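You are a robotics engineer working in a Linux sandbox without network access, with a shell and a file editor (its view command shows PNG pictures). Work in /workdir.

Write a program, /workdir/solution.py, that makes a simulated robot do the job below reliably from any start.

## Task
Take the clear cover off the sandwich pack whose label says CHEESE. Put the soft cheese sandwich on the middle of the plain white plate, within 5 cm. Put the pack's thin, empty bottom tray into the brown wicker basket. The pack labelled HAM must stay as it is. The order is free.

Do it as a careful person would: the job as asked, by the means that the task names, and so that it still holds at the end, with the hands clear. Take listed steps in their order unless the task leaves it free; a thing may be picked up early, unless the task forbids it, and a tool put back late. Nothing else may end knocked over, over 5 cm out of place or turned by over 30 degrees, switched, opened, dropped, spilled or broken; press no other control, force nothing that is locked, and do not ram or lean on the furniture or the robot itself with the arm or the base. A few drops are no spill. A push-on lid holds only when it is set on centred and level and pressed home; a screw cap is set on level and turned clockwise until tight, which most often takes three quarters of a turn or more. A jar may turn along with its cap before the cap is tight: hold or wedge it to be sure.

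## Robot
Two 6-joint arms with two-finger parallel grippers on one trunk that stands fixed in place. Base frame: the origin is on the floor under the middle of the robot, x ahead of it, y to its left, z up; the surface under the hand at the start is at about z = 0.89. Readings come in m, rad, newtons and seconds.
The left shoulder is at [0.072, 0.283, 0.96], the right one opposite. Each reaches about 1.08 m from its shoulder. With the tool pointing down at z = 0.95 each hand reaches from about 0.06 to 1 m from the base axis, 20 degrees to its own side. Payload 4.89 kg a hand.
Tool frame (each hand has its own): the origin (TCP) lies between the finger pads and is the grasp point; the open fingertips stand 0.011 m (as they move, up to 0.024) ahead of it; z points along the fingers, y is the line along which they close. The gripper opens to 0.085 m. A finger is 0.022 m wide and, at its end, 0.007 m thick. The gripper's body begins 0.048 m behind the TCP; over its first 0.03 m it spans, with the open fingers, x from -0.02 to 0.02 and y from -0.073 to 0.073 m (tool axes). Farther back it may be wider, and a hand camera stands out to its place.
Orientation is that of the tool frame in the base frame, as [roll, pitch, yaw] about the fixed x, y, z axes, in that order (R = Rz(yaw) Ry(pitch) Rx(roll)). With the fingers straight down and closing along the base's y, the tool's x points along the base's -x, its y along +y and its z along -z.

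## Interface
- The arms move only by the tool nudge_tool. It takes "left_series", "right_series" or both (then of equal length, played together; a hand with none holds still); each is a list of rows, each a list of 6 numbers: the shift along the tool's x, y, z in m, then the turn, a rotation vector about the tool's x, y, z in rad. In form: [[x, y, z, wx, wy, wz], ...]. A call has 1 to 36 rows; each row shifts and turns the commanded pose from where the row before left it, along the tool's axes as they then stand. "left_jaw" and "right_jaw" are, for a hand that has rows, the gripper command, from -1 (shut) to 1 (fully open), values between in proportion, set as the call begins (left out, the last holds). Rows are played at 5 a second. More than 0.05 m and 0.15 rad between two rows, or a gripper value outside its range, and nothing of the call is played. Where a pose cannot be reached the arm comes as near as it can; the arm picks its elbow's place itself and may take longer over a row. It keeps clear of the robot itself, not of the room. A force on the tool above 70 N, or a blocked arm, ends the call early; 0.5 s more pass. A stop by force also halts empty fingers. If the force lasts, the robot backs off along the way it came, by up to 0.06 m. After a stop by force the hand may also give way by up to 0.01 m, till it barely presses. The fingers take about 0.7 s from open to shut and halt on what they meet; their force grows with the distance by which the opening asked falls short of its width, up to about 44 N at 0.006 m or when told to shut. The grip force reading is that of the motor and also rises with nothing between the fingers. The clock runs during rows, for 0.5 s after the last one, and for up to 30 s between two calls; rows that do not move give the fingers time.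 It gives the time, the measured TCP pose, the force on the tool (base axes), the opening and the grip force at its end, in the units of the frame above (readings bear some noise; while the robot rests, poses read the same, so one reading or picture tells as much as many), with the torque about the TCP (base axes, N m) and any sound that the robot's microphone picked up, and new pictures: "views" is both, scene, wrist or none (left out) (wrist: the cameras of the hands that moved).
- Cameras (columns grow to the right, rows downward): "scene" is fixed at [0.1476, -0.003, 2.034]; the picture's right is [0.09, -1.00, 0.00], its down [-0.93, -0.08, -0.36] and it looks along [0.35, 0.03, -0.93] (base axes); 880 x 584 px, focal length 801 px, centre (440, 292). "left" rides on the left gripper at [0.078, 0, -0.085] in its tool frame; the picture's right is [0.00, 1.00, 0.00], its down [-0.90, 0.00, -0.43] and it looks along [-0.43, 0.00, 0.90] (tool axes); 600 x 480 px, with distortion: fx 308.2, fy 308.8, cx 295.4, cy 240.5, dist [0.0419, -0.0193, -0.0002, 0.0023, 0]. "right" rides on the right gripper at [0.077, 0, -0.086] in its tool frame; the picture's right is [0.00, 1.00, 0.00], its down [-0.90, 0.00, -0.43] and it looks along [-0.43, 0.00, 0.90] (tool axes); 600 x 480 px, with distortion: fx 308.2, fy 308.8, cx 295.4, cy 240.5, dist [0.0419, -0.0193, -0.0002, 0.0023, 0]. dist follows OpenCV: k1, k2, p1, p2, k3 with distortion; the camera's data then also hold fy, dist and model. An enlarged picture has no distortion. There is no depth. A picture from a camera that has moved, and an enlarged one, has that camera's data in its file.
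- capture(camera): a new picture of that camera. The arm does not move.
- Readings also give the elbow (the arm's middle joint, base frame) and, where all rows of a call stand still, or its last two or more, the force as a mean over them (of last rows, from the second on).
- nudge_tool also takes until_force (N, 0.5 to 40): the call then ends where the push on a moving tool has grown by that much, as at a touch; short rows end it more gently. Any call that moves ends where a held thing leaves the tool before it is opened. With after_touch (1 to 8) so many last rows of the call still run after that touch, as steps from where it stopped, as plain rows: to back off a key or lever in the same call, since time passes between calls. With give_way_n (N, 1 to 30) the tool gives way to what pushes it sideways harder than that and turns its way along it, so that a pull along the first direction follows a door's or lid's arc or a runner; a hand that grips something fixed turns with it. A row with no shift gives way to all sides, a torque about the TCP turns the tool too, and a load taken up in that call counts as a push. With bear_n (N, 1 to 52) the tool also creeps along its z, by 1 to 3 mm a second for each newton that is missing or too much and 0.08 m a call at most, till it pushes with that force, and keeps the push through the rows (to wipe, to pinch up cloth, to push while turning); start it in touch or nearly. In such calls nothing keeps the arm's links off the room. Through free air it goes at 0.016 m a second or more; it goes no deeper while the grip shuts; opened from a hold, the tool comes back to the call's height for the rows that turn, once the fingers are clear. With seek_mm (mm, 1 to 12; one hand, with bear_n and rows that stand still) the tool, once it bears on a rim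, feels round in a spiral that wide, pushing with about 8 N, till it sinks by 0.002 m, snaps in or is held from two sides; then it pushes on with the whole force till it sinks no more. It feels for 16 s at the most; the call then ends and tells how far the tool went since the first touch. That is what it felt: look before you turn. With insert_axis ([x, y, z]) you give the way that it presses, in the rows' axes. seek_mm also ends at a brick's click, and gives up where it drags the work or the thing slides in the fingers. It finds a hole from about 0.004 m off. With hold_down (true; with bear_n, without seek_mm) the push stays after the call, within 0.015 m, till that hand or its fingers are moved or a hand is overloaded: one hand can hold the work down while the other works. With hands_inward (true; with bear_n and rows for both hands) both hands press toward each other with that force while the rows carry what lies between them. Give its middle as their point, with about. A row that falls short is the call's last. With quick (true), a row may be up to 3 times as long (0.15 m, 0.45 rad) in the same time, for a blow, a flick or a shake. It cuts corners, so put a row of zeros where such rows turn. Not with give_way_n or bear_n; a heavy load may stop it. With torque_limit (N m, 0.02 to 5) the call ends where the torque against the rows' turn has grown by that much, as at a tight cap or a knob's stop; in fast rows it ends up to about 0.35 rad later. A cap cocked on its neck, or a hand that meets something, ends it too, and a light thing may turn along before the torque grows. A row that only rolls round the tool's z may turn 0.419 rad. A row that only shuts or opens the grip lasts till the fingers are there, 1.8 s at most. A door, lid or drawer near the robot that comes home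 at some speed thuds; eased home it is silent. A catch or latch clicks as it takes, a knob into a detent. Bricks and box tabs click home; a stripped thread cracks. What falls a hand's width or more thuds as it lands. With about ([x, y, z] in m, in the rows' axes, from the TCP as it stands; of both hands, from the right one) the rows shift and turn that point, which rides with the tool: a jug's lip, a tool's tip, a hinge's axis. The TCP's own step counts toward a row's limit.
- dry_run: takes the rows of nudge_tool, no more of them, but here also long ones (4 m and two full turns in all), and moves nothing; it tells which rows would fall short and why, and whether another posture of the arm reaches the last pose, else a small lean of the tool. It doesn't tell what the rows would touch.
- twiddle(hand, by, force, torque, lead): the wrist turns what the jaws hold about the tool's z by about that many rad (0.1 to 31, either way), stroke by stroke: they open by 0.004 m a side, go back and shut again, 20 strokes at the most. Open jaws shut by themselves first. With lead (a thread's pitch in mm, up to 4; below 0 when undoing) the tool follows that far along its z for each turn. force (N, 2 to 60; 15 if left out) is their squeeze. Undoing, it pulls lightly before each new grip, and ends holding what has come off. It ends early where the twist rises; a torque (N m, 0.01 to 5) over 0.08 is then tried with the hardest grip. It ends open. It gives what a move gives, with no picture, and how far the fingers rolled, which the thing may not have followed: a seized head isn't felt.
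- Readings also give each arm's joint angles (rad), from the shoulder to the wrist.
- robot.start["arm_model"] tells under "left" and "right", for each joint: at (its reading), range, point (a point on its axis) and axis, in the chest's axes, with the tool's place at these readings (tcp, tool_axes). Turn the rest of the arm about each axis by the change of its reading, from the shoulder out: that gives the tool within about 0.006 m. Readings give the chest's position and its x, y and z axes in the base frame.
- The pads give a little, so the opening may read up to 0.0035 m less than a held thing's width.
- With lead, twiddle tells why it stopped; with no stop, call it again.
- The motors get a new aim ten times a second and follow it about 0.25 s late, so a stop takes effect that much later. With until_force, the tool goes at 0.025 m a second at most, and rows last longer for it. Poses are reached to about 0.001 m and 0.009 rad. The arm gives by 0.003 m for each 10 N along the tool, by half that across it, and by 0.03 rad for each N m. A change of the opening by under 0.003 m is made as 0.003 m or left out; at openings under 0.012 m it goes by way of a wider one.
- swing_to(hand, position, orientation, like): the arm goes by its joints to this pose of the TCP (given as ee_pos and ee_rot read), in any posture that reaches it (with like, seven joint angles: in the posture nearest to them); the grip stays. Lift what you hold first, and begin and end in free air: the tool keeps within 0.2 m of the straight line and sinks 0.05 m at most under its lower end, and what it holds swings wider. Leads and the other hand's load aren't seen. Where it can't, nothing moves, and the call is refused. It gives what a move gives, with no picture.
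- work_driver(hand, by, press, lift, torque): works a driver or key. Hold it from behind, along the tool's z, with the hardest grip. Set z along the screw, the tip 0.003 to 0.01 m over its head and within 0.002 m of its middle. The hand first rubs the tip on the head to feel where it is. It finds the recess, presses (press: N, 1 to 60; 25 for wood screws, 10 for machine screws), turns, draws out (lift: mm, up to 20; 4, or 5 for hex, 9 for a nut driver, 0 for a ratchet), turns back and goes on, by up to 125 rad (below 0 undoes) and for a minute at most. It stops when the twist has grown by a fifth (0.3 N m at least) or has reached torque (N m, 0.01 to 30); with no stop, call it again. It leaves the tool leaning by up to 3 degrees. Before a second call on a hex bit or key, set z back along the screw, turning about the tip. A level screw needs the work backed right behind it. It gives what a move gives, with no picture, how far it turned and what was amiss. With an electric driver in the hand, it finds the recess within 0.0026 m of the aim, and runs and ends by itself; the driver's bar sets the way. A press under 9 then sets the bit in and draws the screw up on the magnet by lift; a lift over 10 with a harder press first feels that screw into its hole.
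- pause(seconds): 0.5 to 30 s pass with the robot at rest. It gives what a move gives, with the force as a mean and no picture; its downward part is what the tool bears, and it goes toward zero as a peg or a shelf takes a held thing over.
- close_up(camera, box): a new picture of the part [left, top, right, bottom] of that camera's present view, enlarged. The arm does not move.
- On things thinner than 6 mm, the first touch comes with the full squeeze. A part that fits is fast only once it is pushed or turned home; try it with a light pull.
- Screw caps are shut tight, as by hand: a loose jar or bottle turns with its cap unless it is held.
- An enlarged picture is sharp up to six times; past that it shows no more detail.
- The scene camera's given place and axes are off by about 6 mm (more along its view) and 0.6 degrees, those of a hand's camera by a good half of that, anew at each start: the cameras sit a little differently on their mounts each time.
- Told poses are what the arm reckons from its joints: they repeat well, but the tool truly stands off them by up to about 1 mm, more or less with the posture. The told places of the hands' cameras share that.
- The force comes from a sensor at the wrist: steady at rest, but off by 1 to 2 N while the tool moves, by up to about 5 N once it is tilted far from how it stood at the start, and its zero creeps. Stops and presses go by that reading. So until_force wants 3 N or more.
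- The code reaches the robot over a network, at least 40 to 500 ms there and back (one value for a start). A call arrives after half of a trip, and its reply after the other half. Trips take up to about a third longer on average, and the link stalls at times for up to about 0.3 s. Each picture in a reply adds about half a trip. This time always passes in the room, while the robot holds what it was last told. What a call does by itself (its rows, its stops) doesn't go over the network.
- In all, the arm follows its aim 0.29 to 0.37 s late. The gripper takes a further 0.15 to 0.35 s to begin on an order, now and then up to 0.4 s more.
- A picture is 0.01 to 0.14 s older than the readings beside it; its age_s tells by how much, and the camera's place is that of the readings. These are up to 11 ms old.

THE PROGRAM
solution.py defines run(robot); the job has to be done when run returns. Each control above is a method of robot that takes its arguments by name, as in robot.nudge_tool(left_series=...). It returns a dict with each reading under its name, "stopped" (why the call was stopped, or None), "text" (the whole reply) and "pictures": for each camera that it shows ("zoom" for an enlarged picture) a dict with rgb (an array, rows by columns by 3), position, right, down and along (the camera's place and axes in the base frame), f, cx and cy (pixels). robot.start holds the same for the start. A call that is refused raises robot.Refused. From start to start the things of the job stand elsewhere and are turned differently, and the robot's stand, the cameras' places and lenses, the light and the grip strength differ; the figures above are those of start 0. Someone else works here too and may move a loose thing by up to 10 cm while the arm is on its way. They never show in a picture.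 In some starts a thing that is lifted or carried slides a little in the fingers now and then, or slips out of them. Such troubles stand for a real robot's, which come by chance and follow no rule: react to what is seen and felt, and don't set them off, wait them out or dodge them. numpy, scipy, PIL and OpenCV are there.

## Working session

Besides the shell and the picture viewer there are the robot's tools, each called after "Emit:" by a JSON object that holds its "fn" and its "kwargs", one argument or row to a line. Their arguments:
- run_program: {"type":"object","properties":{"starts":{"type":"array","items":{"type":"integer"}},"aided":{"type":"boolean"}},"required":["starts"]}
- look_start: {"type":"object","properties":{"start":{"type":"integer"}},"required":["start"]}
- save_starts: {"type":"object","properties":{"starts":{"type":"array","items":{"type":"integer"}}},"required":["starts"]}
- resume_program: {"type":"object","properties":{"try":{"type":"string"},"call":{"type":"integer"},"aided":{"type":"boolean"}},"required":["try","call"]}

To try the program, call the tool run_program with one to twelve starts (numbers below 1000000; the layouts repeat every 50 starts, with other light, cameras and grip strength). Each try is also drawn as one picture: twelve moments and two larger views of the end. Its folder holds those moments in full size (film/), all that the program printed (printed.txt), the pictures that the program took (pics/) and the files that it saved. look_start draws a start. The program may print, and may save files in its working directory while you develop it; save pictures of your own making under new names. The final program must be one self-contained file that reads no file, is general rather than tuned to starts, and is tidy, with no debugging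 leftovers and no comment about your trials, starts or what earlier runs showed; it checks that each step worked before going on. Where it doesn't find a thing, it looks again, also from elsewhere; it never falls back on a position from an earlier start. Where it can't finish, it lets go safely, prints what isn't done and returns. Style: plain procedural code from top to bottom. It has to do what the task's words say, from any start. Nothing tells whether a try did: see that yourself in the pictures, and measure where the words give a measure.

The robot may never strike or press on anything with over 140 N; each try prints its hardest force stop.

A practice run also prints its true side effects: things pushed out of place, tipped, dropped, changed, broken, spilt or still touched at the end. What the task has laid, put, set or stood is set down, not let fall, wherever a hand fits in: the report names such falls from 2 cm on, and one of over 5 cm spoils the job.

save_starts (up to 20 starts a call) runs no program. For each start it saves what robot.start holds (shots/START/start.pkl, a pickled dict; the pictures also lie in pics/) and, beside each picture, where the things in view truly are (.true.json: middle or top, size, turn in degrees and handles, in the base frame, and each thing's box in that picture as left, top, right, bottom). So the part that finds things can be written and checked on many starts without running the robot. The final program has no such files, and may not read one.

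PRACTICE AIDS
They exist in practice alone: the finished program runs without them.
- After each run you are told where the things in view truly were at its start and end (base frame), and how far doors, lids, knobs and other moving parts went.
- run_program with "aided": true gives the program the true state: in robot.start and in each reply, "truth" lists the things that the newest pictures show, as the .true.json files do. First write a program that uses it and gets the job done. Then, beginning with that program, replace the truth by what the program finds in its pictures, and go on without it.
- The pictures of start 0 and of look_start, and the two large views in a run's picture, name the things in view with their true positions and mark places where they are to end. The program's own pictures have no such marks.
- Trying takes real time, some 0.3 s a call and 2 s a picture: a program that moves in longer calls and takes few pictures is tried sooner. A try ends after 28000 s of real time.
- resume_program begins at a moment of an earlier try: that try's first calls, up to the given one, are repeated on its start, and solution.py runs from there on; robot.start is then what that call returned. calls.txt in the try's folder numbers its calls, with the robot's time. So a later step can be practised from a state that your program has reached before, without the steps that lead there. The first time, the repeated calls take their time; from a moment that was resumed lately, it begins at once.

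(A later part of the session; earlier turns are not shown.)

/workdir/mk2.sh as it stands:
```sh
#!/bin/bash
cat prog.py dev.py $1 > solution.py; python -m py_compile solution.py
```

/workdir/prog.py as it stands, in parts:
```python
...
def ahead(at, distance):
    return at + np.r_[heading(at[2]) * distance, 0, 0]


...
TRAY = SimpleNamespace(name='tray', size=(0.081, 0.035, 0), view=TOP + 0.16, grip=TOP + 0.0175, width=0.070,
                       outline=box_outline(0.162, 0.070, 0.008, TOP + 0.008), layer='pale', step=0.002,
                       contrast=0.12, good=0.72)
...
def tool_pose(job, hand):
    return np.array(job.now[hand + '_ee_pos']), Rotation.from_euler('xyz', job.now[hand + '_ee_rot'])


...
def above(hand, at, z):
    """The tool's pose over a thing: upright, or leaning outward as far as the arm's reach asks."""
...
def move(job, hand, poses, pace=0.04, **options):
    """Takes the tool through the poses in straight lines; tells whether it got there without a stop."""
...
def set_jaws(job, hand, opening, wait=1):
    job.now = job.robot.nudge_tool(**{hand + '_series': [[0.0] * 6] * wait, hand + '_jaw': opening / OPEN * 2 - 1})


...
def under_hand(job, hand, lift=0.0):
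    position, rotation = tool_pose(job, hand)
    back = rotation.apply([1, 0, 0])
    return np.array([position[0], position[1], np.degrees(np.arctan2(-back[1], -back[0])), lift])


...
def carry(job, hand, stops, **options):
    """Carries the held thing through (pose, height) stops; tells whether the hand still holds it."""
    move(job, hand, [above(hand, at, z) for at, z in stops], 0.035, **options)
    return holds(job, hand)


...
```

```bash
cd /workdir; for r in 037_start24 037_start28 029_start1 030_start10; do grep -m1 -B6 'grasp tray True' runs/$r/log.txt | grep '<put_tray' | head -1 | cut -c1-150; done
cat > x3.py <<'EOF'

def _rel(job):
    t = [t for t in job.now['truth'] if t['name'] == 'sandwich pack' and t['centre'][1] < 0.3]
    if not t: return 'unseen'
    p, R = tool_pose(job, 'right')
    d = R.inv().apply(np.array(t[0]['centre']) - p) * 1000
    return '%.0f/%.0f/t%s' % (d[0], d[2], t[0].get('tilt'))
def _run(robot):
    job = SimpleNamespace(robot=robot, now=robot.start, at={}, cast={}, level_at=None,
                          mount={camera: np.zeros(3) for camera in ('scene', 'left', 'right')})
    at = ahead(under_hand(job, 'right'), -0.053)
    move(job, 'right', [above('right', at, 0.95), above('right', at, TRAY.grip - 0.014)], 0.02)
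    set_jaws(job, 'right', 0.064)
    at2 = at + (0.1, -0.05, 20, 0)
    t0 = job.now['clock']
    for k in range(24):
        ok = carry(job, 'right', [(at, 0.92), (at, 1.07), (at2, 1.07)] if k % 2 == 0 else [(at2, 0.93), (at, 0.93)], views='wrist')
        print(k, ok, round(job.now['clock'] - t0, 1), _rel(job), end=' | ')
        if not ok: break
EOF
./mk2.sh x3.py
```

```text
 68  173.7 . move<grasp<put_tray_in_basket L [0.3795, 0.4791, 1.1514] 0.0853 0.1 R [0.4351, -0.1005, 0.9475] 0.0853 0.1 
 68  165.2 . move<grasp<put_tray_in_basket L [0.381, 0.4794, 1.1508] 0.0846 0.1 R [0.4331, -0.1016, 0.9467] 0.085 0.0 
 69  155.6 . move<lower<grasp<put_tray_in_basket L [0.4195, 0.349, 1.149] 0.0853 0.0 R [0.3802, -0.1181, 0.9076] 0.0853 0.0 
 69  158.9 . move<lower<grasp<put_tray_in_basket L [0.4198, 0.3498, 1.1495] 0.085 0.0 R [0.4317, -0.121, 0.908] 0.085 0.1 
```

```bash
cd /workdir && ls && wc -l prog.py dev.py && cat mk2.sh && cat x3.py
```

```text
__pycache__
a.out
b.out
bang.sh
col.py
data.py
dev.py
ds.py
ds2.py
e1.py
e10.py
e11.py
e2.py
e3.py
e4.py
e5.py
e6.py
e7.py
e8.py
e9.py
kin.py
lib.py
mk.sh
mk2.sh
per.py
pics
prog.py
runs
sheet.py
shots
showlog.py
solution.py
start0
t1.py
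t10.py
t11.py
t12.py
t2.py
t3.py
t4.py
t5.py
t6.py
t7.py
t8.out
t8.py
t9.py
truth.py
vis.py
x1.py
x2.py
x3.py
  887 prog.py
   71 dev.py
  958 total
#!/bin/bash
cat prog.py dev.py $1 > solution.py; python -m py_compile solution.py

def _rel(job):
    t = [t for t in job.now['truth'] if t['name'] == 'sandwich pack' and t['centre'][1] < 0.3]
    if not t: return 'unseen'
    p, R = tool_pose(job, 'right')
    d = R.inv().apply(np.array(t[0]['centre']) - p) * 1000
    return '%.0f/%.0f/t%s' % (d[0], d[2], t[0].get('tilt'))
def _run(robot):
    job = SimpleNamespace(robot=robot, now=robot.start, at={}, cast={}, level_at=None,
                          mount={camera: np.zeros(3) for camera in ('scene', 'left', 'right')})
    at = ahead(under_hand(job, 'right'), -0.053)
    move(job, 'right', [above('right', at, 0.95), above('right', at, TRAY.grip - 0.014)], 0.02)
    set_jaws(job, 'right', 0.064)
    at2 = at + (0.1, -0.05, 20, 0)
    t0 = job.now['clock']
    for k in range(24):
        ok = carry(job, 'right', [(at, 0.92), (at, 1.07), (at2, 1.07)] if k % 2 == 0 else [(at2, 0.93), (at, 0.93)], views='wrist')
        print(k, ok, round(job.now['clock'] - t0, 1), _rel(job), end=' | ')
        if not ok: break
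```

```bash
cd /workdir && sed -n 1,420p prog.py
```

```text
"""Opens the CHEESE pack, puts the sandwich on the white plate and the empty tray into the wicker basket.

The cover is snapped onto a tray that is too flat to be held from above. So the pack is first set with one end
over the counter's edge, where the right hand takes the tray from the front while the left lifts the cover off.

A pose of a thing is (x, y, yaw in degrees, lift above where it would stand on the counter).
"""
from types import SimpleNamespace

import cv2
import numpy as np
from scipy.optimize import minimize
from scipy.spatial.transform import Rotation

TOP = 0.89            # height of the counter
CLEAR = TOP + 0.15    # from this height on, a hand passes over the things of the job
OPEN = 0.085
OVERHANG = 0.048      # how far the tray's end sticks out over the edge while the cover is taken off
SHOULDER = {'left': np.array([0.06, 0.42, 0.96]), 'right': np.array([0.06, -0.42, 0.96])}
REST = {'left': (0.38, 0.48, 0), 'right': (0.38, -0.48, 0)}
OTHER = {'left': 'right', 'right': 'left'}
LOOKOUTS = {'left': [(0.50, 0.15, 0), (0.50, 0.35, 0), (0.45, 0.0, -20), (0.58, 0.20, 0)],
            'right': [(0.50, -0.15, 0), (0.55, -0.35, 0), (0.42, -0.05, 20), (0.62, -0.20, 0)]}
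LEVEL_POSTURE = [0.56, -0.24, 0.0, 2.13, 0.32, -1.87, 0.0]
DOWN_POSTURE = [0.4, 0.0, 0.0, 1.5, 1.5, 1.57, 0.4]
MIDDLE = np.array([0.64, -0.02])
SWING_POINT = np.array([0.45, -0.12, 1.15])


# ------------------------------------------------------------------ shapes

def heading(yaw):
    return np.array([np.cos(np.radians(yaw)), np.sin(np.radians(yaw))])


def nearest_yaw(yaw, to=0.0):
    """Of the two opposite headings of a line, the one nearer to the given heading."""
    return (yaw - to + 90) % 180 - 90 + to


def apart(a, b):
    return float(np.hypot(a[0] - b[0], a[1] - b[1]))


def same_pose(a, b, shift=0.004, turn=3):
    return apart(a, b) < shift and abs(nearest_yaw(a[2] - b[2])) < turn


def ahead(at, distance):
    return at + np.r_[heading(at[2]) * distance, 0, 0]


def place(points, at):
    """Points of a thing's own frame, in the base frame."""
    c, s = heading(at[2])
    out = np.array(points, float)
    out[..., :2] = out[..., :2] @ np.array([[c, s], [-s, c]]) + np.asarray(at[:2])
    out[..., 2:] += at[3]
    return out


def box_outline(length, width, corner, z):
    """Rows of x, y, z and the inward normal along the straight sides of a level rectangle."""
    rows = []
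    for side in (-1, 1):
        rows += [(x, side * width / 2, z, 0, -side) for x in np.linspace(-1, 1, 18) * (length / 2 - corner)]
        rows += [(side * length / 2, y, z, -side, 0) for y in np.linspace(-1, 1, 12) * (width / 2 - corner)]
    return np.array(rows)


def round_outline(radius, z):
    rays = np.array([heading(angle) for angle in range(0, 360, 6)])
    return np.c_[rays * radius, np.full(len(rays), z), -rays]


# Each kind of thing: its footprint (half length, half width, rounding), the hand's height for looking at it,
# the picture layer that its outline shows in, and for those that are picked up, the grip's height and width.
COVER = SimpleNamespace(name='cover', size=(0.088, 0.038, 0), view=TOP + 0.18, grip=TOP + 0.053, width=0.066,
                        outline=box_outline(0.168, 0.076, 0.003, TOP + 0.001), layer='pale', step=0.002,
                        contrast=0.15, good=0.68)
TRAY = SimpleNamespace(name='tray', size=(0.081, 0.035, 0), view=TOP + 0.16, grip=TOP + 0.0175, width=0.070,
                       outline=box_outline(0.162, 0.070, 0.008, TOP + 0.008), layer='pale', step=0.002,
                       contrast=0.12, good=0.72)
BASKET = SimpleNamespace(name='basket', size=(0.110, 0.069, 0.025), view=TOP + 0.26,
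                         outline=box_outline(0.270, 0.188, 0.025, TOP + 0.091), layer='warm', step=0.003,
                         contrast=0.15, good=0.78)
PLATE = SimpleNamespace(name='plate', size=(0, 0, 0.1), view=TOP + 0.20, outline=round_outline(0.099, TOP + 0.019),
                        layer='light', step=0.003, contrast=0.3, good=0.7)
SANDWICH = SimpleNamespace(name='sandwich', size=(0.063, 0.026, 0), view=TOP + 0.16, grip=TOP + 0.035, good=0.78)
BREAD = [(side * x, z) for side in (-1, 1) for x, z in ((0.063, 0.0), (0.063, 0.006), (0.008, 0.056))]
STANDING = np.array([(x, y, TOP + z) for x, z in BREAD for y in (-0.0245, 0.0245)])
TRAY_HEIGHT = 0.009
PLATE_FLOOR = 0.0115
BASKET_FLOOR = 0.007


# ------------------------------------------------------------------ pictures

def camera_axes(pic):
    return np.array([pic['right'], pic['down'], pic['along']], float).T


def picture(job, camera, reply):
    """A camera's picture with its colour cast and mounting offset taken out, and the layers that things show in."""
    pic = reply['pictures'][camera]
    logs = np.log(cv2.GaussianBlur(pic['rgb'].astype(np.float32), (0, 0), 0.8) + 6)
    red, green, blue = np.moveaxis(logs, 2, 0)
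    if camera not in job.cast:
        job.cast[camera] = [float(np.percentile(colour - blue, 30)) for colour in (red, green)]
    warm, yellow = red - blue - job.cast[camera][0], green - blue - job.cast[camera][1]
    return dict(pic, position=pic['position'] + camera_axes(pic) @ job.mount[camera],
                gap=job.now.get(camera + '_finger_gap'), light=green, warm=warm,
                brown=np.minimum(warm, 2.2 * yellow), pale=blue - 1.2 * warm)


def project(pic, points):
    """Pixels of base-frame points, and whether each is in view and not behind the fingers."""
    rel = (np.asarray(points, float) - pic['position']) @ camera_axes(pic)
    depth = np.maximum(rel[..., 2], 1e-3)
    x, y = rel[..., 0] / depth, rel[..., 1] / depth
    seen = depth > 0.01
    if pic['gap'] is not None:
        between = (np.abs(x) < pic['gap'] / 0.25 - 0.035) & (y < 0.62)
        beside = (np.abs(x) > pic['gap'] / 0.25 + 0.04 + 1.1 * y) & (y < 0.36)
        seen &= (y < 0.11) | between | beside
    if 'dist' in pic:
        k1, k2, p1, p2, k3 = pic['dist']
        r = np.minimum(x * x + y * y, 2.5)
        gain = 1 + r * (k1 + r * (k2 + r * k3))
        x, y = (x * gain + 2 * p1 * x * y + p2 * (r + 2 * x * x),
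                y * gain + 2 * p2 * x * y + p1 * (r + 2 * y * y))
    u, v = pic['cx'] + pic['f'] * x, pic['cy'] + pic.get('fy', pic['f']) * y
    rows, cols = pic['rgb'].shape[:2]
    seen &= (u > 2) & (u < cols - 3) & (v > 2) & (v < rows - 3)
    return np.stack([u, v], -1).astype(np.float32), seen


def sample(pic, layer, points):
    """A layer's values at a table of base-frame points, and which of them are in view."""
    pixels, seen = project(pic, points)
    return cv2.remap(pic[layer], pixels, None, cv2.INTER_LINEAR, borderMode=cv2.BORDER_REPLICATE), seen


def level_grid(centre, z, cells, step):
    """A square table of points at height z; rows run along x, columns along y."""
    ticks = np.arange(-cells, cells + 1) * step
    x, y = np.meshgrid(centre[0] + ticks, centre[1] + ticks, indexing='ij')
    return np.dstack([x, y, np.full_like(x, z)])


def settle(cost, start, scale):
    """The numbers near start with the least cost; scale is the size of a first step in each."""
    n = len(start)
    found = minimize(lambda change: cost(start + change * scale) + 0.02 * change @ change, np.zeros(n),
                     method='Nelder-Mead',
                     options=dict(initial_simplex=np.r_[np.zeros((1, n)), np.eye(n)], xatol=0.03, fatol=0.01))
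    return start + found.x * scale


def across_outline(pic, kind, at, depths):
    """The kind's layer at these depths inside each point of its outline, and which points are in view."""
    inward = np.c_[kind.outline[:, 3:], np.zeros(len(kind.outline))]
    values, seen = sample(pic, kind.layer, place([kind.outline[:, :3] + depth * inward for depth in depths], at))
    return values, seen.all(0)


def fit_outline(pic, kind, guess):
    """The pose near the guess that fits best, how well the seen part fits (up to 1), and the share that is seen."""
    def rises(at):
        values, seen = across_outline(pic, kind, at, kind.step * np.array([1.2, 0.6, -0.6, -1.2]))
        return (values[:2] - values[2:]).mean(0)[seen] / kind.contrast

    at = settle(lambda at: -np.tanh(rises(at) / 3).sum(), np.array(guess, float),
                np.array([kind.step, kind.step, 0 if kind is PLATE else 1, 2 * kind.step]))
    rise = rises(at)
    return at, np.tanh(rise).sum() / max(len(rise), 1), len(rise) / len(kind.outline)


def rough_outline(pic, kind, centre, reach, coarse, skip):
    """Of every heading and every place within reach of the centre, the one where edges follow the outline best."""
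    step = kind.step * coarse
    near = int(reach / step)
    far = near + int(np.hypot(*kind.outline[:, :2].T).max() / step) + 2
    grid = level_grid(centre, kind.outline[0, 2] + centre[3], far, step)
    image, seen = sample(pic, kind.layer, grid)
    if skip is not None:
        seen &= distance_to(COVER, skip, grid) > 0.004
    gx, gy = np.gradient(cv2.GaussianBlur(image, (0, 0), 1.0))
    scale = seen / np.sqrt(gx * gx + gy * gy + (0.2 * kind.contrast) ** 2)
    gx, gy = gx * scale, gy * scale
    best, guess = -np.inf, None
    for yaw in [0] if kind is PLATE else range(-90, 90, 3):
        cells = np.rint(place(kind.outline[:, :2], (0, 0, yaw, 0)) / step).astype(int) + far - near
        total = np.zeros((2 * near + 1, 2 * near + 1), np.float32)
        for (i, j), (nx, ny) in zip(cells, place(kind.outline[:, 3:], (0, 0, yaw, 0)).tolist()):
            window = np.s_[i:i + 2 * near + 1, j:j + 2 * near + 1]
            match = gx[window] * nx + gy[window] * ny
            total += match * match * match
        if total.max() > best:
            cell = np.array(np.unravel_index(total.argmax(), total.shape))
            best, guess = total.max(), np.r_[centre[:2] + (cell - near) * step, yaw, centre[3]]
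    return guess


def scan_outline(pic, kind, centre, reach, coarse=1.0, skip=None):
    """Like fit_outline, for a thing that is only known to be within reach of the centre and at about its height."""
    starts = [rough_outline(pic, kind, centre + (0, 0, 0, lift), reach, coarse, skip) for lift in (0, -0.009, 0.009)]
    return max((fit_outline(pic, kind, start) for start in starts), key=lambda found: found[1] * found[2])


def brown_patches(pic, grid, level):
    """The brown or orange patches on a level grid, as masks, and which of its points are in view."""
    brown, seen = sample(pic, 'brown', grid)
    mask = ((cv2.GaussianBlur(brown, (0, 0), 1.0) > level) & seen).astype(np.uint8)
    mask = cv2.morphologyEx(mask, cv2.MORPH_OPEN, np.ones((3, 3), np.uint8))
    count, labels = cv2.connectedComponents(cv2.morphologyEx(mask, cv2.MORPH_CLOSE, np.ones((5, 5), np.uint8)))
    return [labels == k for k in range(1, count)], seen


def fit_sandwich(pic, centre, reach):
    """The pose at which a sandwich covers an orange patch best, and their overlap (up to 1)."""
    step, z, eye = 0.0015, TOP + 0.03, pic['position']
    grid = level_grid(centre, z, int((reach + 0.08) / step), step)
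    patches, seen = brown_patches(pic, grid, 0.5)

    def overlap(at, patch):
        rays = place(STANDING, np.r_[at, centre[3]]) - eye
        shadow = (eye[:2] + rays[:, :2] * (z - eye[2]) / rays[:, 2:] - grid[0, 0, :2]) / step
        hull = cv2.convexHull(np.int32(shadow[:, ::-1] * 16))
        mask = (cv2.fillConvexPoly(np.zeros(patch.shape, np.uint8), hull, 1, shift=4) > 0) & seen
        hidden = max(0.7 * cv2.contourArea(hull) / 16 ** 2 - np.count_nonzero(mask), 0)
        return np.count_nonzero(mask & patch) / (np.count_nonzero(mask | patch) + hidden)

    found = [(centre, 0.0)]
    for patch in patches:
        if 0.002 < patch.sum() * step ** 2 < 0.02:
            starts = [np.r_[grid[patch][:, :2].mean(0), yaw] for yaw in range(-90, 90, 10)] + [centre[:3]]
            at = settle(lambda at: -100 * overlap(at, patch), max(starts, key=lambda at: overlap(at, patch)),
                        np.array([0.004, 0.004, 4]))
            found.append((np.r_[at, centre[3]], overlap(at, patch)))
    return max(found, key=lambda fit: fit[1] - apart(fit[0], centre))


def has_flange(pic, at):
    """Whether the outline at this pose is the cover's whitish band rather than the tray's evenly clear face."""
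    values, seen = across_outline(pic, TRAY, at, (0.001, 0.002, 0.003, 0.008, 0.010))
    return seen.any() and np.median((values[:3].max(0) - values[3:].mean(0))[seen]) > 0.3


def is_plain(pic, at):
    """Whether the plate at this pose has one colour all round."""
    warm, seen = across_outline(pic, SimpleNamespace(outline=PLATE.outline, layer='warm'), at, (0.009, 0.016, 0.024))
    return seen.any() and np.mean(np.abs(warm[:, seen] - np.median(warm[:, seen])) < 0.12) > 0.8


def spot(pic, kind, centre, reach, coarse=1.0):
    """The pose of the thing of this kind within reach of the centre, or None."""
    if kind is SANDWICH:
        at, fit = fit_sandwich(pic, centre, reach)
        return at if fit > kind.good else None
    at, fit, seen = scan_outline(pic, kind, centre, reach, coarse)
    if kind is TRAY and has_flange(pic, at):
        at, fit, seen = scan_outline(pic, kind, centre, reach, coarse, skip=at)
    if fit < kind.good or seen < 0.35 or abs(at[3] - centre[3]) > 0.035 or (kind is PLATE and not is_plain(pic, at)):
        return None
    return at


def sightings(pic, kind, centre, reach):
    """Rough poses near the centre at which a picture from afar may show a thing of this kind, the nearest first."""
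    lift = TRAY_HEIGHT if kind is COVER else 0.0
    centre = np.r_[centre[:2], 0, lift]
    found = []
    if kind in (BASKET, SANDWICH, COVER):
        step = 0.004
        grid = level_grid(centre, TOP + 0.05, int((reach + 0.15) / step), step)
        least, most = (0.012, 0.08) if kind is BASKET else (0.0006, 0.012)
        found = [np.r_[grid[patch][:, :2].mean(0), 0, lift] for patch in brown_patches(pic, grid, 0.42)[0]
                 if least < patch.sum() * step ** 2 < most]
    if kind is COVER:
        fits = [scan_outline(pic, kind, at, 0.07, coarse=1.5) for at in found]
        found = [at for at, fit, seen in fits if fit * seen > 0.55]
    if kind in (PLATE, TRAY, COVER):
        found.append(spot(pic, kind, centre, reach, coarse=2 if kind is PLATE else 1.25))
    found = [np.r_[at[:3], lift] for at in found if at is not None and apart(at, centre) < reach and 0.3 < at[0] < 1.05]
    return sorted(found, key=lambda at: apart(at, centre))


def read_label(pic, at):
    """The word that heads the label of the pack at this pose, or None."""
    step = 0.0004
    down, across = np.meshgrid(np.arange(0.025, 0.075, step), np.arange(0.03, -0.03, -step), indexing='ij')
    slope = np.dstack([-0.70 * down, across, TOP + 0.080 - 0.71 * down])
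    ends = [sample(pic, 'rgb', place(slope, at + (0, 0, turn, 0)))[0][..., 2] for turn in (0, 180)]
    scores = {None: 0.68}
    for word, width in (('CHEESE', 84), ('HAM', 52)):
        ink = cv2.putText(np.zeros((80, 400), np.uint8), word, (10, 60), cv2.FONT_HERSHEY_SIMPLEX, 2, 255, 8)
        x, y, w, h = cv2.boundingRect(ink)
        ink = cv2.resize(ink[y:y + h, x:x + w], (width, 16), interpolation=cv2.INTER_AREA)
        ink = cv2.GaussianBlur(np.pad(ink, ((4, 2), ((94 - width) // 2,) * 2)), (0, 0), 1.3)
        scores[word] = max(cv2.matchTemplate(end, 255 - ink, cv2.TM_CCOEFF_NORMED).max() for end in ends)
    return max(scores, key=scores.get)


def spot_edge(pic):
    """The x at which the plain floor gives way to the veined counter top, or None."""
    grid = level_grid(pic['position'], TOP, 150, 0.0015)
    warm, seen = sample(pic, 'warm', grid)
    warm = cv2.GaussianBlur(warm, (0, 0), 1.5)
    count = seen.sum(1)
    veins = (np.minimum(np.abs(warm - cv2.blur(warm, (41, 1))), 0.06) * seen).sum(1) / np.maximum(count, 1)
    row = max((i for i in range(12, len(veins) - 24) if count[i - 12] > 100),
              key=lambda i: veins[i:i + 24].mean() - veins[i - 12:i].mean(), default=None)
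    if row is None or veins[row:row + 24].mean() < 2 * veins[row - 12:row].mean():
        return None
    gx, gy = np.gradient(cv2.GaussianBlur(sample(pic, 'light', grid)[0], (0, 0), 1.0))
    line = (gx * gx / (gx * gx + gy * gy + 0.015 ** 2) * seen).sum(1)
    return grid[row - 4 + np.argmax(line[row - 4:row + 5]), 0, 0]


def shows_tray_inside(pic, basket):
    """Whether a tray-sized pale patch lies within the basket's rim while the rim itself is bare."""
    step = 0.002
    grid = level_grid(basket, BASKET.outline[0, 2], 85, step)
    warm, seen = sample(pic, 'warm', grid)
    depth = -distance_to(BASKET, basket, grid)
    rim = seen & (depth > 0.004) & (depth < 0.010)
    pale = cv2.GaussianBlur(warm, (0, 0), 1.5) < 0.55 * np.median(warm[rim])
    return np.sum(pale & seen & (depth > 0.012)) * step ** 2 > 0.002 and pale[rim].mean() < 0.04


# ------------------------------------------------------------------ room on the counter

def distance_to(kind, at, points):
    """How far points lie outside a thing's footprint (below 0: inside)."""
    local = (points[..., 0] - at[0] + 1j * (points[..., 1] - at[1])) * np.exp(-1j * np.radians(at[2]))
    x, y = np.abs(local.real) - kind.size[0], np.abs(local.imag) - kind.size[1]
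    return np.hypot(np.maximum(x, 0), np.maximum(y, 0)) + np.minimum(np.maximum(x, y), 0) - kind.size[2]


def crowding(job, kind, poses, others):
    """By how much a gripped thing at each of these poses lacks room from the others and from the edge."""
    length, width = kind.size[:2]
    body = [x * length + 1j * y * width for x in (-1, -0.5, 0, 0.5, 1) for y in (-1, 0, 1)] + [0.065j, -0.065j]
    points = poses[..., :1] + 1j * poses[..., 1:2] + np.exp(1j * np.radians(poses[..., 2:3])) * np.array(body)
    points = np.stack([points.real, points.imag], -1)
    lack = np.maximum(job.edge + 0.025 - poses[..., 0], 0)
    for other in others:
        lack = lack + np.maximum(0.025 - distance_to(other, job.at[other.name], points).min(-1), 0)
    return lack


def out_of_reach(hand, poses):
    return np.maximum(np.hypot(poses[..., 0] - SHOULDER[hand][0], poses[..., 1] - SHOULDER[hand][1]) - 0.85, 0)


def poses_around(at, reach, step):
    grid = level_grid(at, at[2], int(reach / step), step).reshape(-1, 3)
    return np.c_[grid, np.zeros(len(grid))]


def via_point(job, hand, kind, start, goal, others):
    """The pose by way of which a thing goes low over the counter from start to goal, short and with room."""
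    vias = poses_around((start + goal) / 2, 0.2, 0.02)
    shares = np.linspace(0, 1, 12)[:, None, None]
    cost = 10 * out_of_reach(hand, vias)
    for end in (start, goal):
        length = np.hypot(*(vias - end)[:, :2].T)
        cost += length * (1 + 0.2 * length + 200 * crowding(job, kind, end + shares * (vias - end), others).mean(0))
    return vias[np.argmin(cost)]


# ------------------------------------------------------------------ moving

def tool_pose(job, hand):
    return np.array(job.now[hand + '_ee_pos']), Rotation.from_euler('xyz', job.now[hand + '_ee_rot'])


def upright(yaw):
    """The tool pointing down, with its camera looking along this heading."""
    return Rotation.from_euler('yz', [180, yaw], degrees=True)


def level(yaw):
    """The tool pointing along this heading, with its camera on top."""
    return Rotation.from_euler('yz', [270, yaw + 180], degrees=True)


def above(hand, at, z):
    """The tool's pose over a thing: upright, or leaning outward as far as the arm's reach asks."""
    position = np.array([at[0], at[1], z])
    out = position - SHOULDER[hand]
    axis = np.array([out[1], -out[0], 0]) / np.hypot(*out[:2])
    for lean in np.radians(np.arange(40)):
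        rotation = Rotation.from_rotvec(axis * lean) * upright(at[2])
        wrist = out - rotation.apply([0, 0, 0.242])
        span = np.sqrt(max(wrist[:2] @ wrist[:2] - 0.127 ** 2, 0))
        if np.hypot(span - 0.1 * np.cos(lean), wrist[2] - 0.1 * np.sin(lean)) < 0.80:
            break
    return position, rotation


def move(job, hand, poses, pace=0.04, **options):
    """Takes the tool through the poses in straight lines; tells whether it got there without a stop."""
    position, rotation = tool_pose(job, hand)
    rows = []
    for goal, goal_rotation in poses:
        turn = (rotation.inv() * goal_rotation).as_rotvec()
        count = int(max(np.linalg.norm(goal - position) / pace, np.linalg.norm(turn) / 0.14)) + 1
        for _ in range(count):
            rows.append(np.r_[rotation.inv().apply(goal - position) / count, turn / count].tolist())
            rotation = rotation * Rotation.from_rotvec(turn / count)
        position = goal
    if 'views' in options:
        rows.append([0.0] * 6)
    for first in range(0, len(rows), 36):
        job.now = job.robot.nudge_tool(**{hand + '_series': rows[first:first + 36]}, **options)
        if job.now['stopped']:
            return False
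    return np.linalg.norm(tool_pose(job, hand)[0] - position) < 0.008
```

```bash
cd /workdir && sed -n 420,887p prog.py
```

```text
    return np.linalg.norm(tool_pose(job, hand)[0] - position) < 0.008


def set_jaws(job, hand, opening, wait=1):
    job.now = job.robot.nudge_tool(**{hand + '_series': [[0.0] * 6] * wait, hand + '_jaw': opening / OPEN * 2 - 1})


def holds(job, hand):
    return job.now[hand + '_grasp_force'] > 1.2 and 'left the tool' not in (job.now['stopped'] or '')


def under_hand(job, hand, lift=0.0):
    position, rotation = tool_pose(job, hand)
    back = rotation.apply([1, 0, 0])
    return np.array([position[0], position[1], np.degrees(np.arctan2(-back[1], -back[0])), lift])


def travel(job, hand, at, z, **options):
    """Takes the hand over a place, rising clear of the things on the counter first."""
    low = tool_pose(job, hand)[0][2] < CLEAR - 0.005
    rise = [above(hand, under_hand(job, hand), CLEAR)] if low else []
    return move(job, hand, rise + [above(hand, at, z)], **options)


def rest(job, hand):
    travel(job, hand, REST[hand], TOP + 0.26)


def view_from(job, hand, at, z):
    travel(job, hand, at, z, views='wrist')
    return picture(job, hand, job.now)


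def lower(job, hand, at, z, slack, pace=0.005, **options):
    """Lowers the tool till it touches or is at z; tells whether it came within slack of z."""
    for _ in range(2):
        move(job, hand, [above(hand, at, z)], pace, until_force=3.5, **options)
        if tool_pose(job, hand)[0][2] < z + slack:
            return True
        if 'left the tool' in (job.now['stopped'] or ''):
            break
    return False


# ------------------------------------------------------------------ finding things

def close_in(job, hand, kind, guess):
    """Looks at a thing from above till two looks agree. Returns its pose, or None."""
    misses = 0
    for _ in range(7):
        guess = np.r_[guess[:2], nearest_yaw(guess[2], 0.2 * under_hand(job, hand)[2]), guess[3]]
        back = 0.035 if kind is BASKET else 0.0
        job.view = view_from(job, hand, ahead(guess, -back), kind.view + 0.05 * misses * (kind is not BASKET))
        at = spot(job.view, kind, guess, 0.14 + 0.04 * misses)
        if at is None:
            misses += 1
            if misses > 1:
                break
        elif same_pose(at, guess):
            return np.r_[at[:2], nearest_yaw(at[2], guess[2]), at[3]]
        else:
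            guess = np.r_[at[:3], guess[3]]
    return None


def overviews(job, hand):
    """Pictures of the counter from ever new places."""
    yield from job.first_views
    for lookout in LOOKOUTS[hand]:
        yield view_from(job, hand, lookout, TOP + 0.27)
        yield picture(job, 'scene', job.robot.capture(camera='scene'))


def guesses(job, hand, kind):
    """Places where a thing may be: where it was last, then wherever it is sighted round there or, at first, anywhere."""
    last = job.at.get(kind.name)
    if last is not None:
        yield last
    for pic in overviews(job, hand):
        for at in sightings(pic, kind, MIDDLE, 0.6) if last is None else sightings(pic, kind, last, 0.3):
            if out_of_reach(hand, at) < 0.15 and apart(at, job.now[OTHER[hand] + '_ee_pos']) > 0.2:
                yield at


def locate(job, hand, kind):
    """Finds a thing, notes its pose and leaves the hand above it. Returns the pose, or None."""
    for guess in guesses(job, hand, kind):
        at = close_in(job, hand, kind, guess)
        if at is not None:
            job.at[kind.name] = np.r_[at[:3], guess[3]]
            return at
    print(f'The {kind.name} is nowhere to be seen.')
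    return None


def note_moved(job, pic):
    """Updates the plate's and the basket's poses where a picture shows that they have been moved."""
    for kind in (PLATE, BASKET):
        _, fit, seen = fit_outline(pic, kind, job.at[kind.name])
        at = spot(pic, kind, job.at[kind.name], 0.11) if fit < 0.6 or seen < 0.2 else None
        if at is not None:
            job.at[kind.name] = np.r_[at[:3], 0]


def calibrate(job, hand, kind, at, lift):
    """Finds how the hand's camera sits on its mount, from two turned views of a thing of known height."""
    rows, seen_at = [], []
    for turn in (-50, 50):
        pic = view_from(job, hand, (at[0], at[1], at[2] + turn), kind.view)
        found = spot(pic, kind, at, 0.03)
        if found is None:
            return False
        rows.append(np.c_[np.eye(3)[:, :2], -camera_axes(pic)])
        seen_at += [found[0], found[1], found[3] - lift]
    solved, misfit = np.linalg.lstsq(np.vstack(rows), seen_at, rcond=None)[:2]
    still = spot(view_from(job, hand, at, kind.view), kind, at, 0.03)
    if still is None or apart(still, at) > 0.003 or misfit[0] > 0.004 ** 2:
        return False
    job.mount[hand] += solved[2:]
    return True


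def find_cheese_pack(job):
    """Reads the labels of the packs, the nearest first. Returns the hand that is over the CHEESE pack, or None."""
    others = []
    for hand in ('right', 'left'):
        for guess in guesses(job, hand, COVER):
            if all(apart(guess, other) > 0.07 for other in others):
                at = close_in(job, hand, COVER, guess)
                word = None if at is None else read_label(job.view, at)
                if word == 'CHEESE':
                    job.at['cover'] = np.r_[at[:3], TRAY_HEIGHT]
                    return hand
                if word is not None:
                    others.append(at)
        rest(job, hand)
    print('No pack labelled CHEESE is to be seen.')
    return None


def find_edge(job):
    """The x of the counter's front edge, measured with the camera right over it, or None."""
    for x, y in ((0.45, -0.14), (0.38, -0.20), (0.52, -0.08), (0.32, -0.14)):
        rough = spot_edge(view_from(job, 'right', (x, y, 0), TOP + 0.26))
        if rough is not None:
            edge = spot_edge(view_from(job, 'right', (rough + 0.088, y, 0), CLEAR))
            if edge is not None and abs(edge - rough) < 0.03:
                return edge
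    print("The counter's edge is not to be seen.")
    return None


def survey(job):
    """Finds the things of the job and the counter's edge, and calibrates both hand cameras on the way."""
    job.first_views = [picture(job, camera, job.now) for camera in ('scene', 'right', 'left')]
    rest(job, 'left')
    hand = find_cheese_pack(job)
    if hand is None:
        return False
    if hand == 'left':
        rest(job, 'left')
    for _ in range(3):
        at = locate(job, 'right', COVER)
        if at is None or calibrate(job, 'right', COVER, at, TRAY_HEIGHT):
            break
    job.edge = find_edge(job)
    if job.edge is None or locate(job, 'right', BASKET) is None:
        return False
    rest(job, 'right')
    for _ in range(3):
        at = locate(job, 'left', PLATE)
        if at is None or calibrate(job, 'left', PLATE, at, 0.0):
            break
    rest(job, 'left')
    job.first_views = []
    job.home = job.at['cover']
    return 'plate' in job.at


# ------------------------------------------------------------------ picking up and setting down

def still_there(job, hand, kind, at):
    """Whether the hand's newest picture shows the thing at this pose."""
    pic = picture(job, hand, job.now)
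    found, fit = (fit_sandwich(pic, at, 0.03) if kind is SANDWICH else fit_outline(pic, kind, at))[:2]
    return fit > kind.good - 0.1 and same_pose(found, at, 0.008, 10 if kind is SANDWICH else 5)


def squeeze_gently(job, hand):
    """Closes the fingers in small steps till they hold a soft thing, well short of denting it."""
    for opening in np.arange(0.056, 0.03, -0.0032):
        set_jaws(job, hand, opening, wait=2)
        if job.now[hand + '_grasp_force'] > 2.8:
            return True
    return False


def grasp(job, hand, kind, at):
    """Grips a thing that lies under the hand; tells whether the hand holds it."""
    z = kind.grip + at[3]
    near = z + (0.048 if kind is COVER else 0.04)
    ready = move(job, hand, [above(hand, at, near)], 0.03, views='wrist') and still_there(job, hand, kind, at)
    if ready and kind is COVER:
        ready = lower(job, hand, at, z, 0.004)
    elif ready:
        ready = lower(job, hand, at, z, 0.003, views='wrist') and still_there(job, hand, kind, at)
    if not ready:
        return False
    if kind is SANDWICH:
        gripped = squeeze_gently(job, hand)
    else:
        set_jaws(job, hand, kind.width - 0.006)
        gripped = abs(job.now[hand + '_finger_gap'] - kind.width) < 0.003 and holds(job, hand)
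    if not gripped:
        set_jaws(job, hand, OPEN)
    return gripped


def carry(job, hand, stops, **options):
    """Carries the held thing through (pose, height) stops; tells whether the hand still holds it."""
    move(job, hand, [above(hand, at, z) for at, z in stops], 0.035, **options)
    return holds(job, hand)


def release(job, hand, kind, lift=0.0, opening=OPEN):
    """Opens the hand, notes where the thing should now be, and rises clear of it."""
    job.at[kind.name] = under_hand(job, hand, lift)
    set_jaws(job, hand, opening)
    move(job, hand, [above(hand, job.at[kind.name], max(CLEAR, tool_pose(job, hand)[0][2]))], 0.025)
    if opening < OPEN:
        set_jaws(job, hand, OPEN)


# ------------------------------------------------------------------ the cover

def edge_pose(job):
    """Where the pack is to stand for opening: one end over the edge, clear of plate and basket."""
    poses = np.array([(job.edge - OVERHANG + TRAY.size[0], y, 0, TRAY_HEIGHT) for y in np.arange(-0.19, -0.02, 0.01)])
    return poses[np.argmin(20 * crowding(job, COVER, poses, (PLATE, BASKET)) + np.abs(poses[:, 1] - job.home[1]))]


def bring_pack_to_edge(job):
    """Sets the shut pack at the edge with the right hand. Returns its pose there, or None."""
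    for _ in range(7):
        pack = locate(job, 'right', COVER)
        if pack is None:
            break
        pack[3] = TRAY_HEIGHT
        note_moved(job, job.view)
        goal = edge_pose(job)
        overhang = job.edge - ahead(pack, -TRAY.size[0])[0]
        if abs(overhang - OVERHANG - 0.002) < 0.008 and same_pose(pack, goal, 0.025, 6):
            return pack
        goal[2] = nearest_yaw(goal[2], pack[2])
        via = via_point(job, 'right', COVER, pack, goal, (PLATE, BASKET))
        if grasp(job, 'right', COVER, pack):
            z = COVER.grip + TRAY_HEIGHT
            if carry(job, 'right', [(pack, z + 0.008), (via, z + 0.008), (goal, z + 0.008)]):
                lower(job, 'right', goal, z, 0.01, 0.003)
            release(job, 'right', COVER, TRAY_HEIGHT)
    return None


def swing(job, rotation, posture):
    job.now = job.robot.swing_to(hand='right', position=SWING_POINT.tolist(), like=posture,
                                 orientation=rotation.as_euler('xyz').tolist())


def at_tray_end(pack, depth, z=TOP - 0.004):
    """The level right hand's pose with its grasp point this deep past the tray's free end."""
    return np.r_[ahead(pack, depth - TRAY.size[0])[:2], z], level(pack[2])


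def reach_for_tray_end(job, pack):
    """Turns the right hand level and puts its open fingers round the tray's end, below the cover's flange."""
    move(job, 'right', [(SWING_POINT, upright(0))])
    swing(job, level(pack[2]), LEVEL_POSTURE)
    job.level_at = pack
    if not move(job, 'right', [at_tray_end(pack, -0.035, CLEAR), at_tray_end(pack, -0.035)], 0.03):
        return False
    if move(job, 'right', [at_tray_end(pack, 0.008)], 0.005, until_force=4):
        return True
    return apart(tool_pose(job, 'right')[0], at_tray_end(pack, 0.008)[0]) < 0.008


def withdraw_from_tray_end(job):
    """Backs the level right hand off the tray and turns it down again."""
    if job.level_at is not None:
        pack, job.level_at = job.level_at, None
        if job.now['right_finger_gap'] < OPEN - 0.004:
            set_jaws(job, 'right', OPEN)
        move(job, 'right', [at_tray_end(pack, -0.035, job.now['right_ee_pos'][2]), at_tray_end(pack, -0.035, CLEAR),
                            (SWING_POINT, level(pack[2]))], 0.03)
        swing(job, upright(0), DOWN_POSTURE)
        rest(job, 'right')


def unsnap(job, pack):
    """With the cover in the left hand, grips the tray's end and parts the two; tells whether they came apart."""
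    def on_tray():
        return abs(job.now['right_finger_gap'] - TRAY.width) < 0.003 and job.now['right_grasp_force'] > 5

    set_jaws(job, 'right', TRAY.width - 0.004)
    parted = on_tray()
    if parted:
        parted = move(job, 'left', [above('left', pack, COVER.grip + TRAY_HEIGHT + 0.012)], 0.005, until_force=35)
        parted = 'pop' in job.now['text'] or (parted and on_tray() and holds(job, 'left'))
    set_jaws(job, 'right', OPEN)
    return parted


def cover_spot(job):
    """A free place for the cover, as near as can be to where the pack stood."""
    poses = poses_around(job.home, 0.2, 0.01)
    cost = 30 * (crowding(job, COVER, poses, (PLATE, BASKET, TRAY)) + out_of_reach('left', poses))
    return poses[np.argmin(cost + np.hypot(*(poses - job.home)[:, :2].T))]


def take_cover_off(job):
    for _ in range(5):
        pack = bring_pack_to_edge(job)
        if pack is None:
            return False
        job.at['tray'], job.at['sandwich'] = pack * (1, 1, 1, 0), pack
        done = False
        if reach_for_tray_end(job, pack):
            seen = close_in(job, 'left', COVER, pack)
            note_moved(job, job.view)
            goal, high = cover_spot(job), COVER.grip + TRAY_HEIGHT + 0.072
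            if seen is not None and same_pose(seen, pack, 0.007) and grasp(job, 'left', COVER, pack):
                if unsnap(job, pack):
                    done = carry(job, 'left', [(pack, high), (goal, high), (goal, COVER.grip + 0.02)])
                    if done:
                        lower(job, 'left', goal, COVER.grip - 0.001, 0.015, 0.004)
                else:
                    lower(job, 'left', pack, COVER.grip + TRAY_HEIGHT, 0.01, 0.004)
                release(job, 'left', COVER)
                cover = locate(job, 'left', COVER)
                done = cover is not None and apart(cover, pack) > 0.13
        rest(job, 'left')
        withdraw_from_tray_end(job)
        if done:
            return True
    return False


# ------------------------------------------------------------------ the sandwich

def support_height(job, at):
    """How high above the counter the sandwich stands at this place."""
    if distance_to(PLATE, job.at['plate'], at) < 0:
        return PLATE_FLOOR
    return TRAY_HEIGHT if distance_to(TRAY, job.at['tray'], at) < 0 else 0.0


def put_sandwich_on_plate(job):
    for _ in range(7):
        plate = locate(job, 'left', PLATE)
        sandwich = None if plate is None else locate(job, 'left', SANDWICH)
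        if sandwich is None:
            return False
        if apart(sandwich, plate) < 0.03:
            return True
        sandwich[3] = support_height(job, sandwich)
        goal, high = np.r_[plate[:2], sandwich[2], 0], SANDWICH.grip + 0.036
        via = via_point(job, 'left', SANDWICH, sandwich, goal, (COVER, BASKET))
        if grasp(job, 'left', SANDWICH, sandwich):
            stops = [(sandwich, high), (via, high), (goal, high)]
            for _ in range(3):
                if not carry(job, 'left', stops, views='wrist'):
                    break
                plate = spot(picture(job, 'left', job.now), PLATE, goal, 0.12)
                if plate is None or apart(plate, goal) < 0.012:
                    break
                goal = np.r_[plate[:2], goal[2:]]
                stops = [(goal, high)]
            if holds(job, 'left'):
                lower(job, 'left', goal, SANDWICH.grip + PLATE_FLOOR - 0.002, 0.015, 0.003)
            release(job, 'left', SANDWICH, PLATE_FLOOR, opening=0.075)
    return False


# ------------------------------------------------------------------ the tray

def rising_spot(job, tray, basket):
    """Where the tray is raised on its way to the basket: well back from the edge and with room round it."""
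    poses = poses_around(tray, 0.2, 0.01)
    shares = np.linspace(0.2, 1, 5)[:, None, None]
    lack = crowding(job, TRAY, tray + shares * (poses - tray), (COVER, BASKET, PLATE)).mean(0)
    way = np.hypot(*(poses - tray)[:, :2].T) * 1.2 + np.hypot(*(poses - basket)[:, :2].T)
    return poses[np.argmin(way + 30 * lack + 5 * np.maximum(job.edge + 0.09 - poses[:, 0], 0))]


def lower_tray_into_basket(job, basket):
    """With the tray over the basket, follows the basket if it has been moved and sets the tray on its floor."""
    for _ in range(5):
        pic = picture(job, 'right', job.now)
        seen = spot(pic, BASKET, basket, 0.12)
        if seen is not None and same_pose(seen, basket, 0.008, 3):
            if (carry(job, 'right', [(basket, TRAY.grip + 0.112)]) and
                    lower(job, 'right', basket, TRAY.grip + BASKET_FLOOR - 0.003, 0.018)):
                return
            stops = [(under_hand(job, 'right'), TOP + 0.18), (basket, TOP + 0.18)]
        elif seen is not None:
            basket = np.r_[seen[:2], nearest_yaw(seen[2], basket[2]), 0]
            stops = [(basket, TOP + 0.18)]
        else:
            stops = [(ahead(basket, -0.035), BASKET.view)]
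        job.at['basket'] = basket
        if not holds(job, 'right') or not carry(job, 'right', stops, views='wrist'):
            return
    lower(job, 'right', basket, TRAY.grip, 0.02)


def put_tray_in_basket(job):
    for _ in range(8):
        basket = locate(job, 'right', BASKET)
        if basket is None:
            return False
        if shows_tray_inside(job.view, basket):
            return True
        tray = locate(job, 'right', TRAY)
        if tray is None:
            return False
        tray[3] = basket[3] = 0.0
        basket[2] = nearest_yaw(basket[2], 0.2 * tray[2])
        note_moved(job, job.view)
        rise = rising_spot(job, tray, basket)
        if grasp(job, 'right', TRAY, tray):
            low, high = TRAY.grip + 0.012, TOP + 0.18
            if carry(job, 'right', [(tray, low), (rise, low), (rise, CLEAR), (basket, high)], views='wrist'):
                lower_tray_into_basket(job, basket)
            release(job, 'right', TRAY, opening=0.080)
    return False


# ------------------------------------------------------------------ the job

def clear_hands(job):
    """Sets down whatever is still held and takes both hands away from the things."""
    if job.level_at is not None:
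        set_jaws(job, 'right', OPEN)
    for hand in ('left', 'right'):
        if hand == 'right':
            withdraw_from_tray_end(job)
        if job.now[hand + '_finger_gap'] < OPEN - 0.004:
            if holds(job, hand):
                lower(job, hand, under_hand(job, hand), TRAY.grip, 1.0)
            set_jaws(job, hand, OPEN)
        rest(job, hand)


def run(robot):
    job = SimpleNamespace(robot=robot, now=robot.start, at={}, cast={}, level_at=None,
                          mount={camera: np.zeros(3) for camera in ('scene', 'left', 'right')})
    to_do = ['take the cover off the CHEESE pack', 'put the sandwich on the plate', 'put the tray into the basket']
    try:
        if survey(job) and take_cover_off(job):
            to_do.pop(0)
            if put_sandwich_on_plate(job):
                to_do.pop(0)
                rest(job, 'left')
                if put_tray_in_basket(job):
                    to_do.pop(0)
    except robot.Refused as refusal:
        print('The robot refused a call:', refusal)
    clear_hands(job)
    print('Not done: ' + '; '.join(to_do) + '.' if to_do else 'The job is done.')
```

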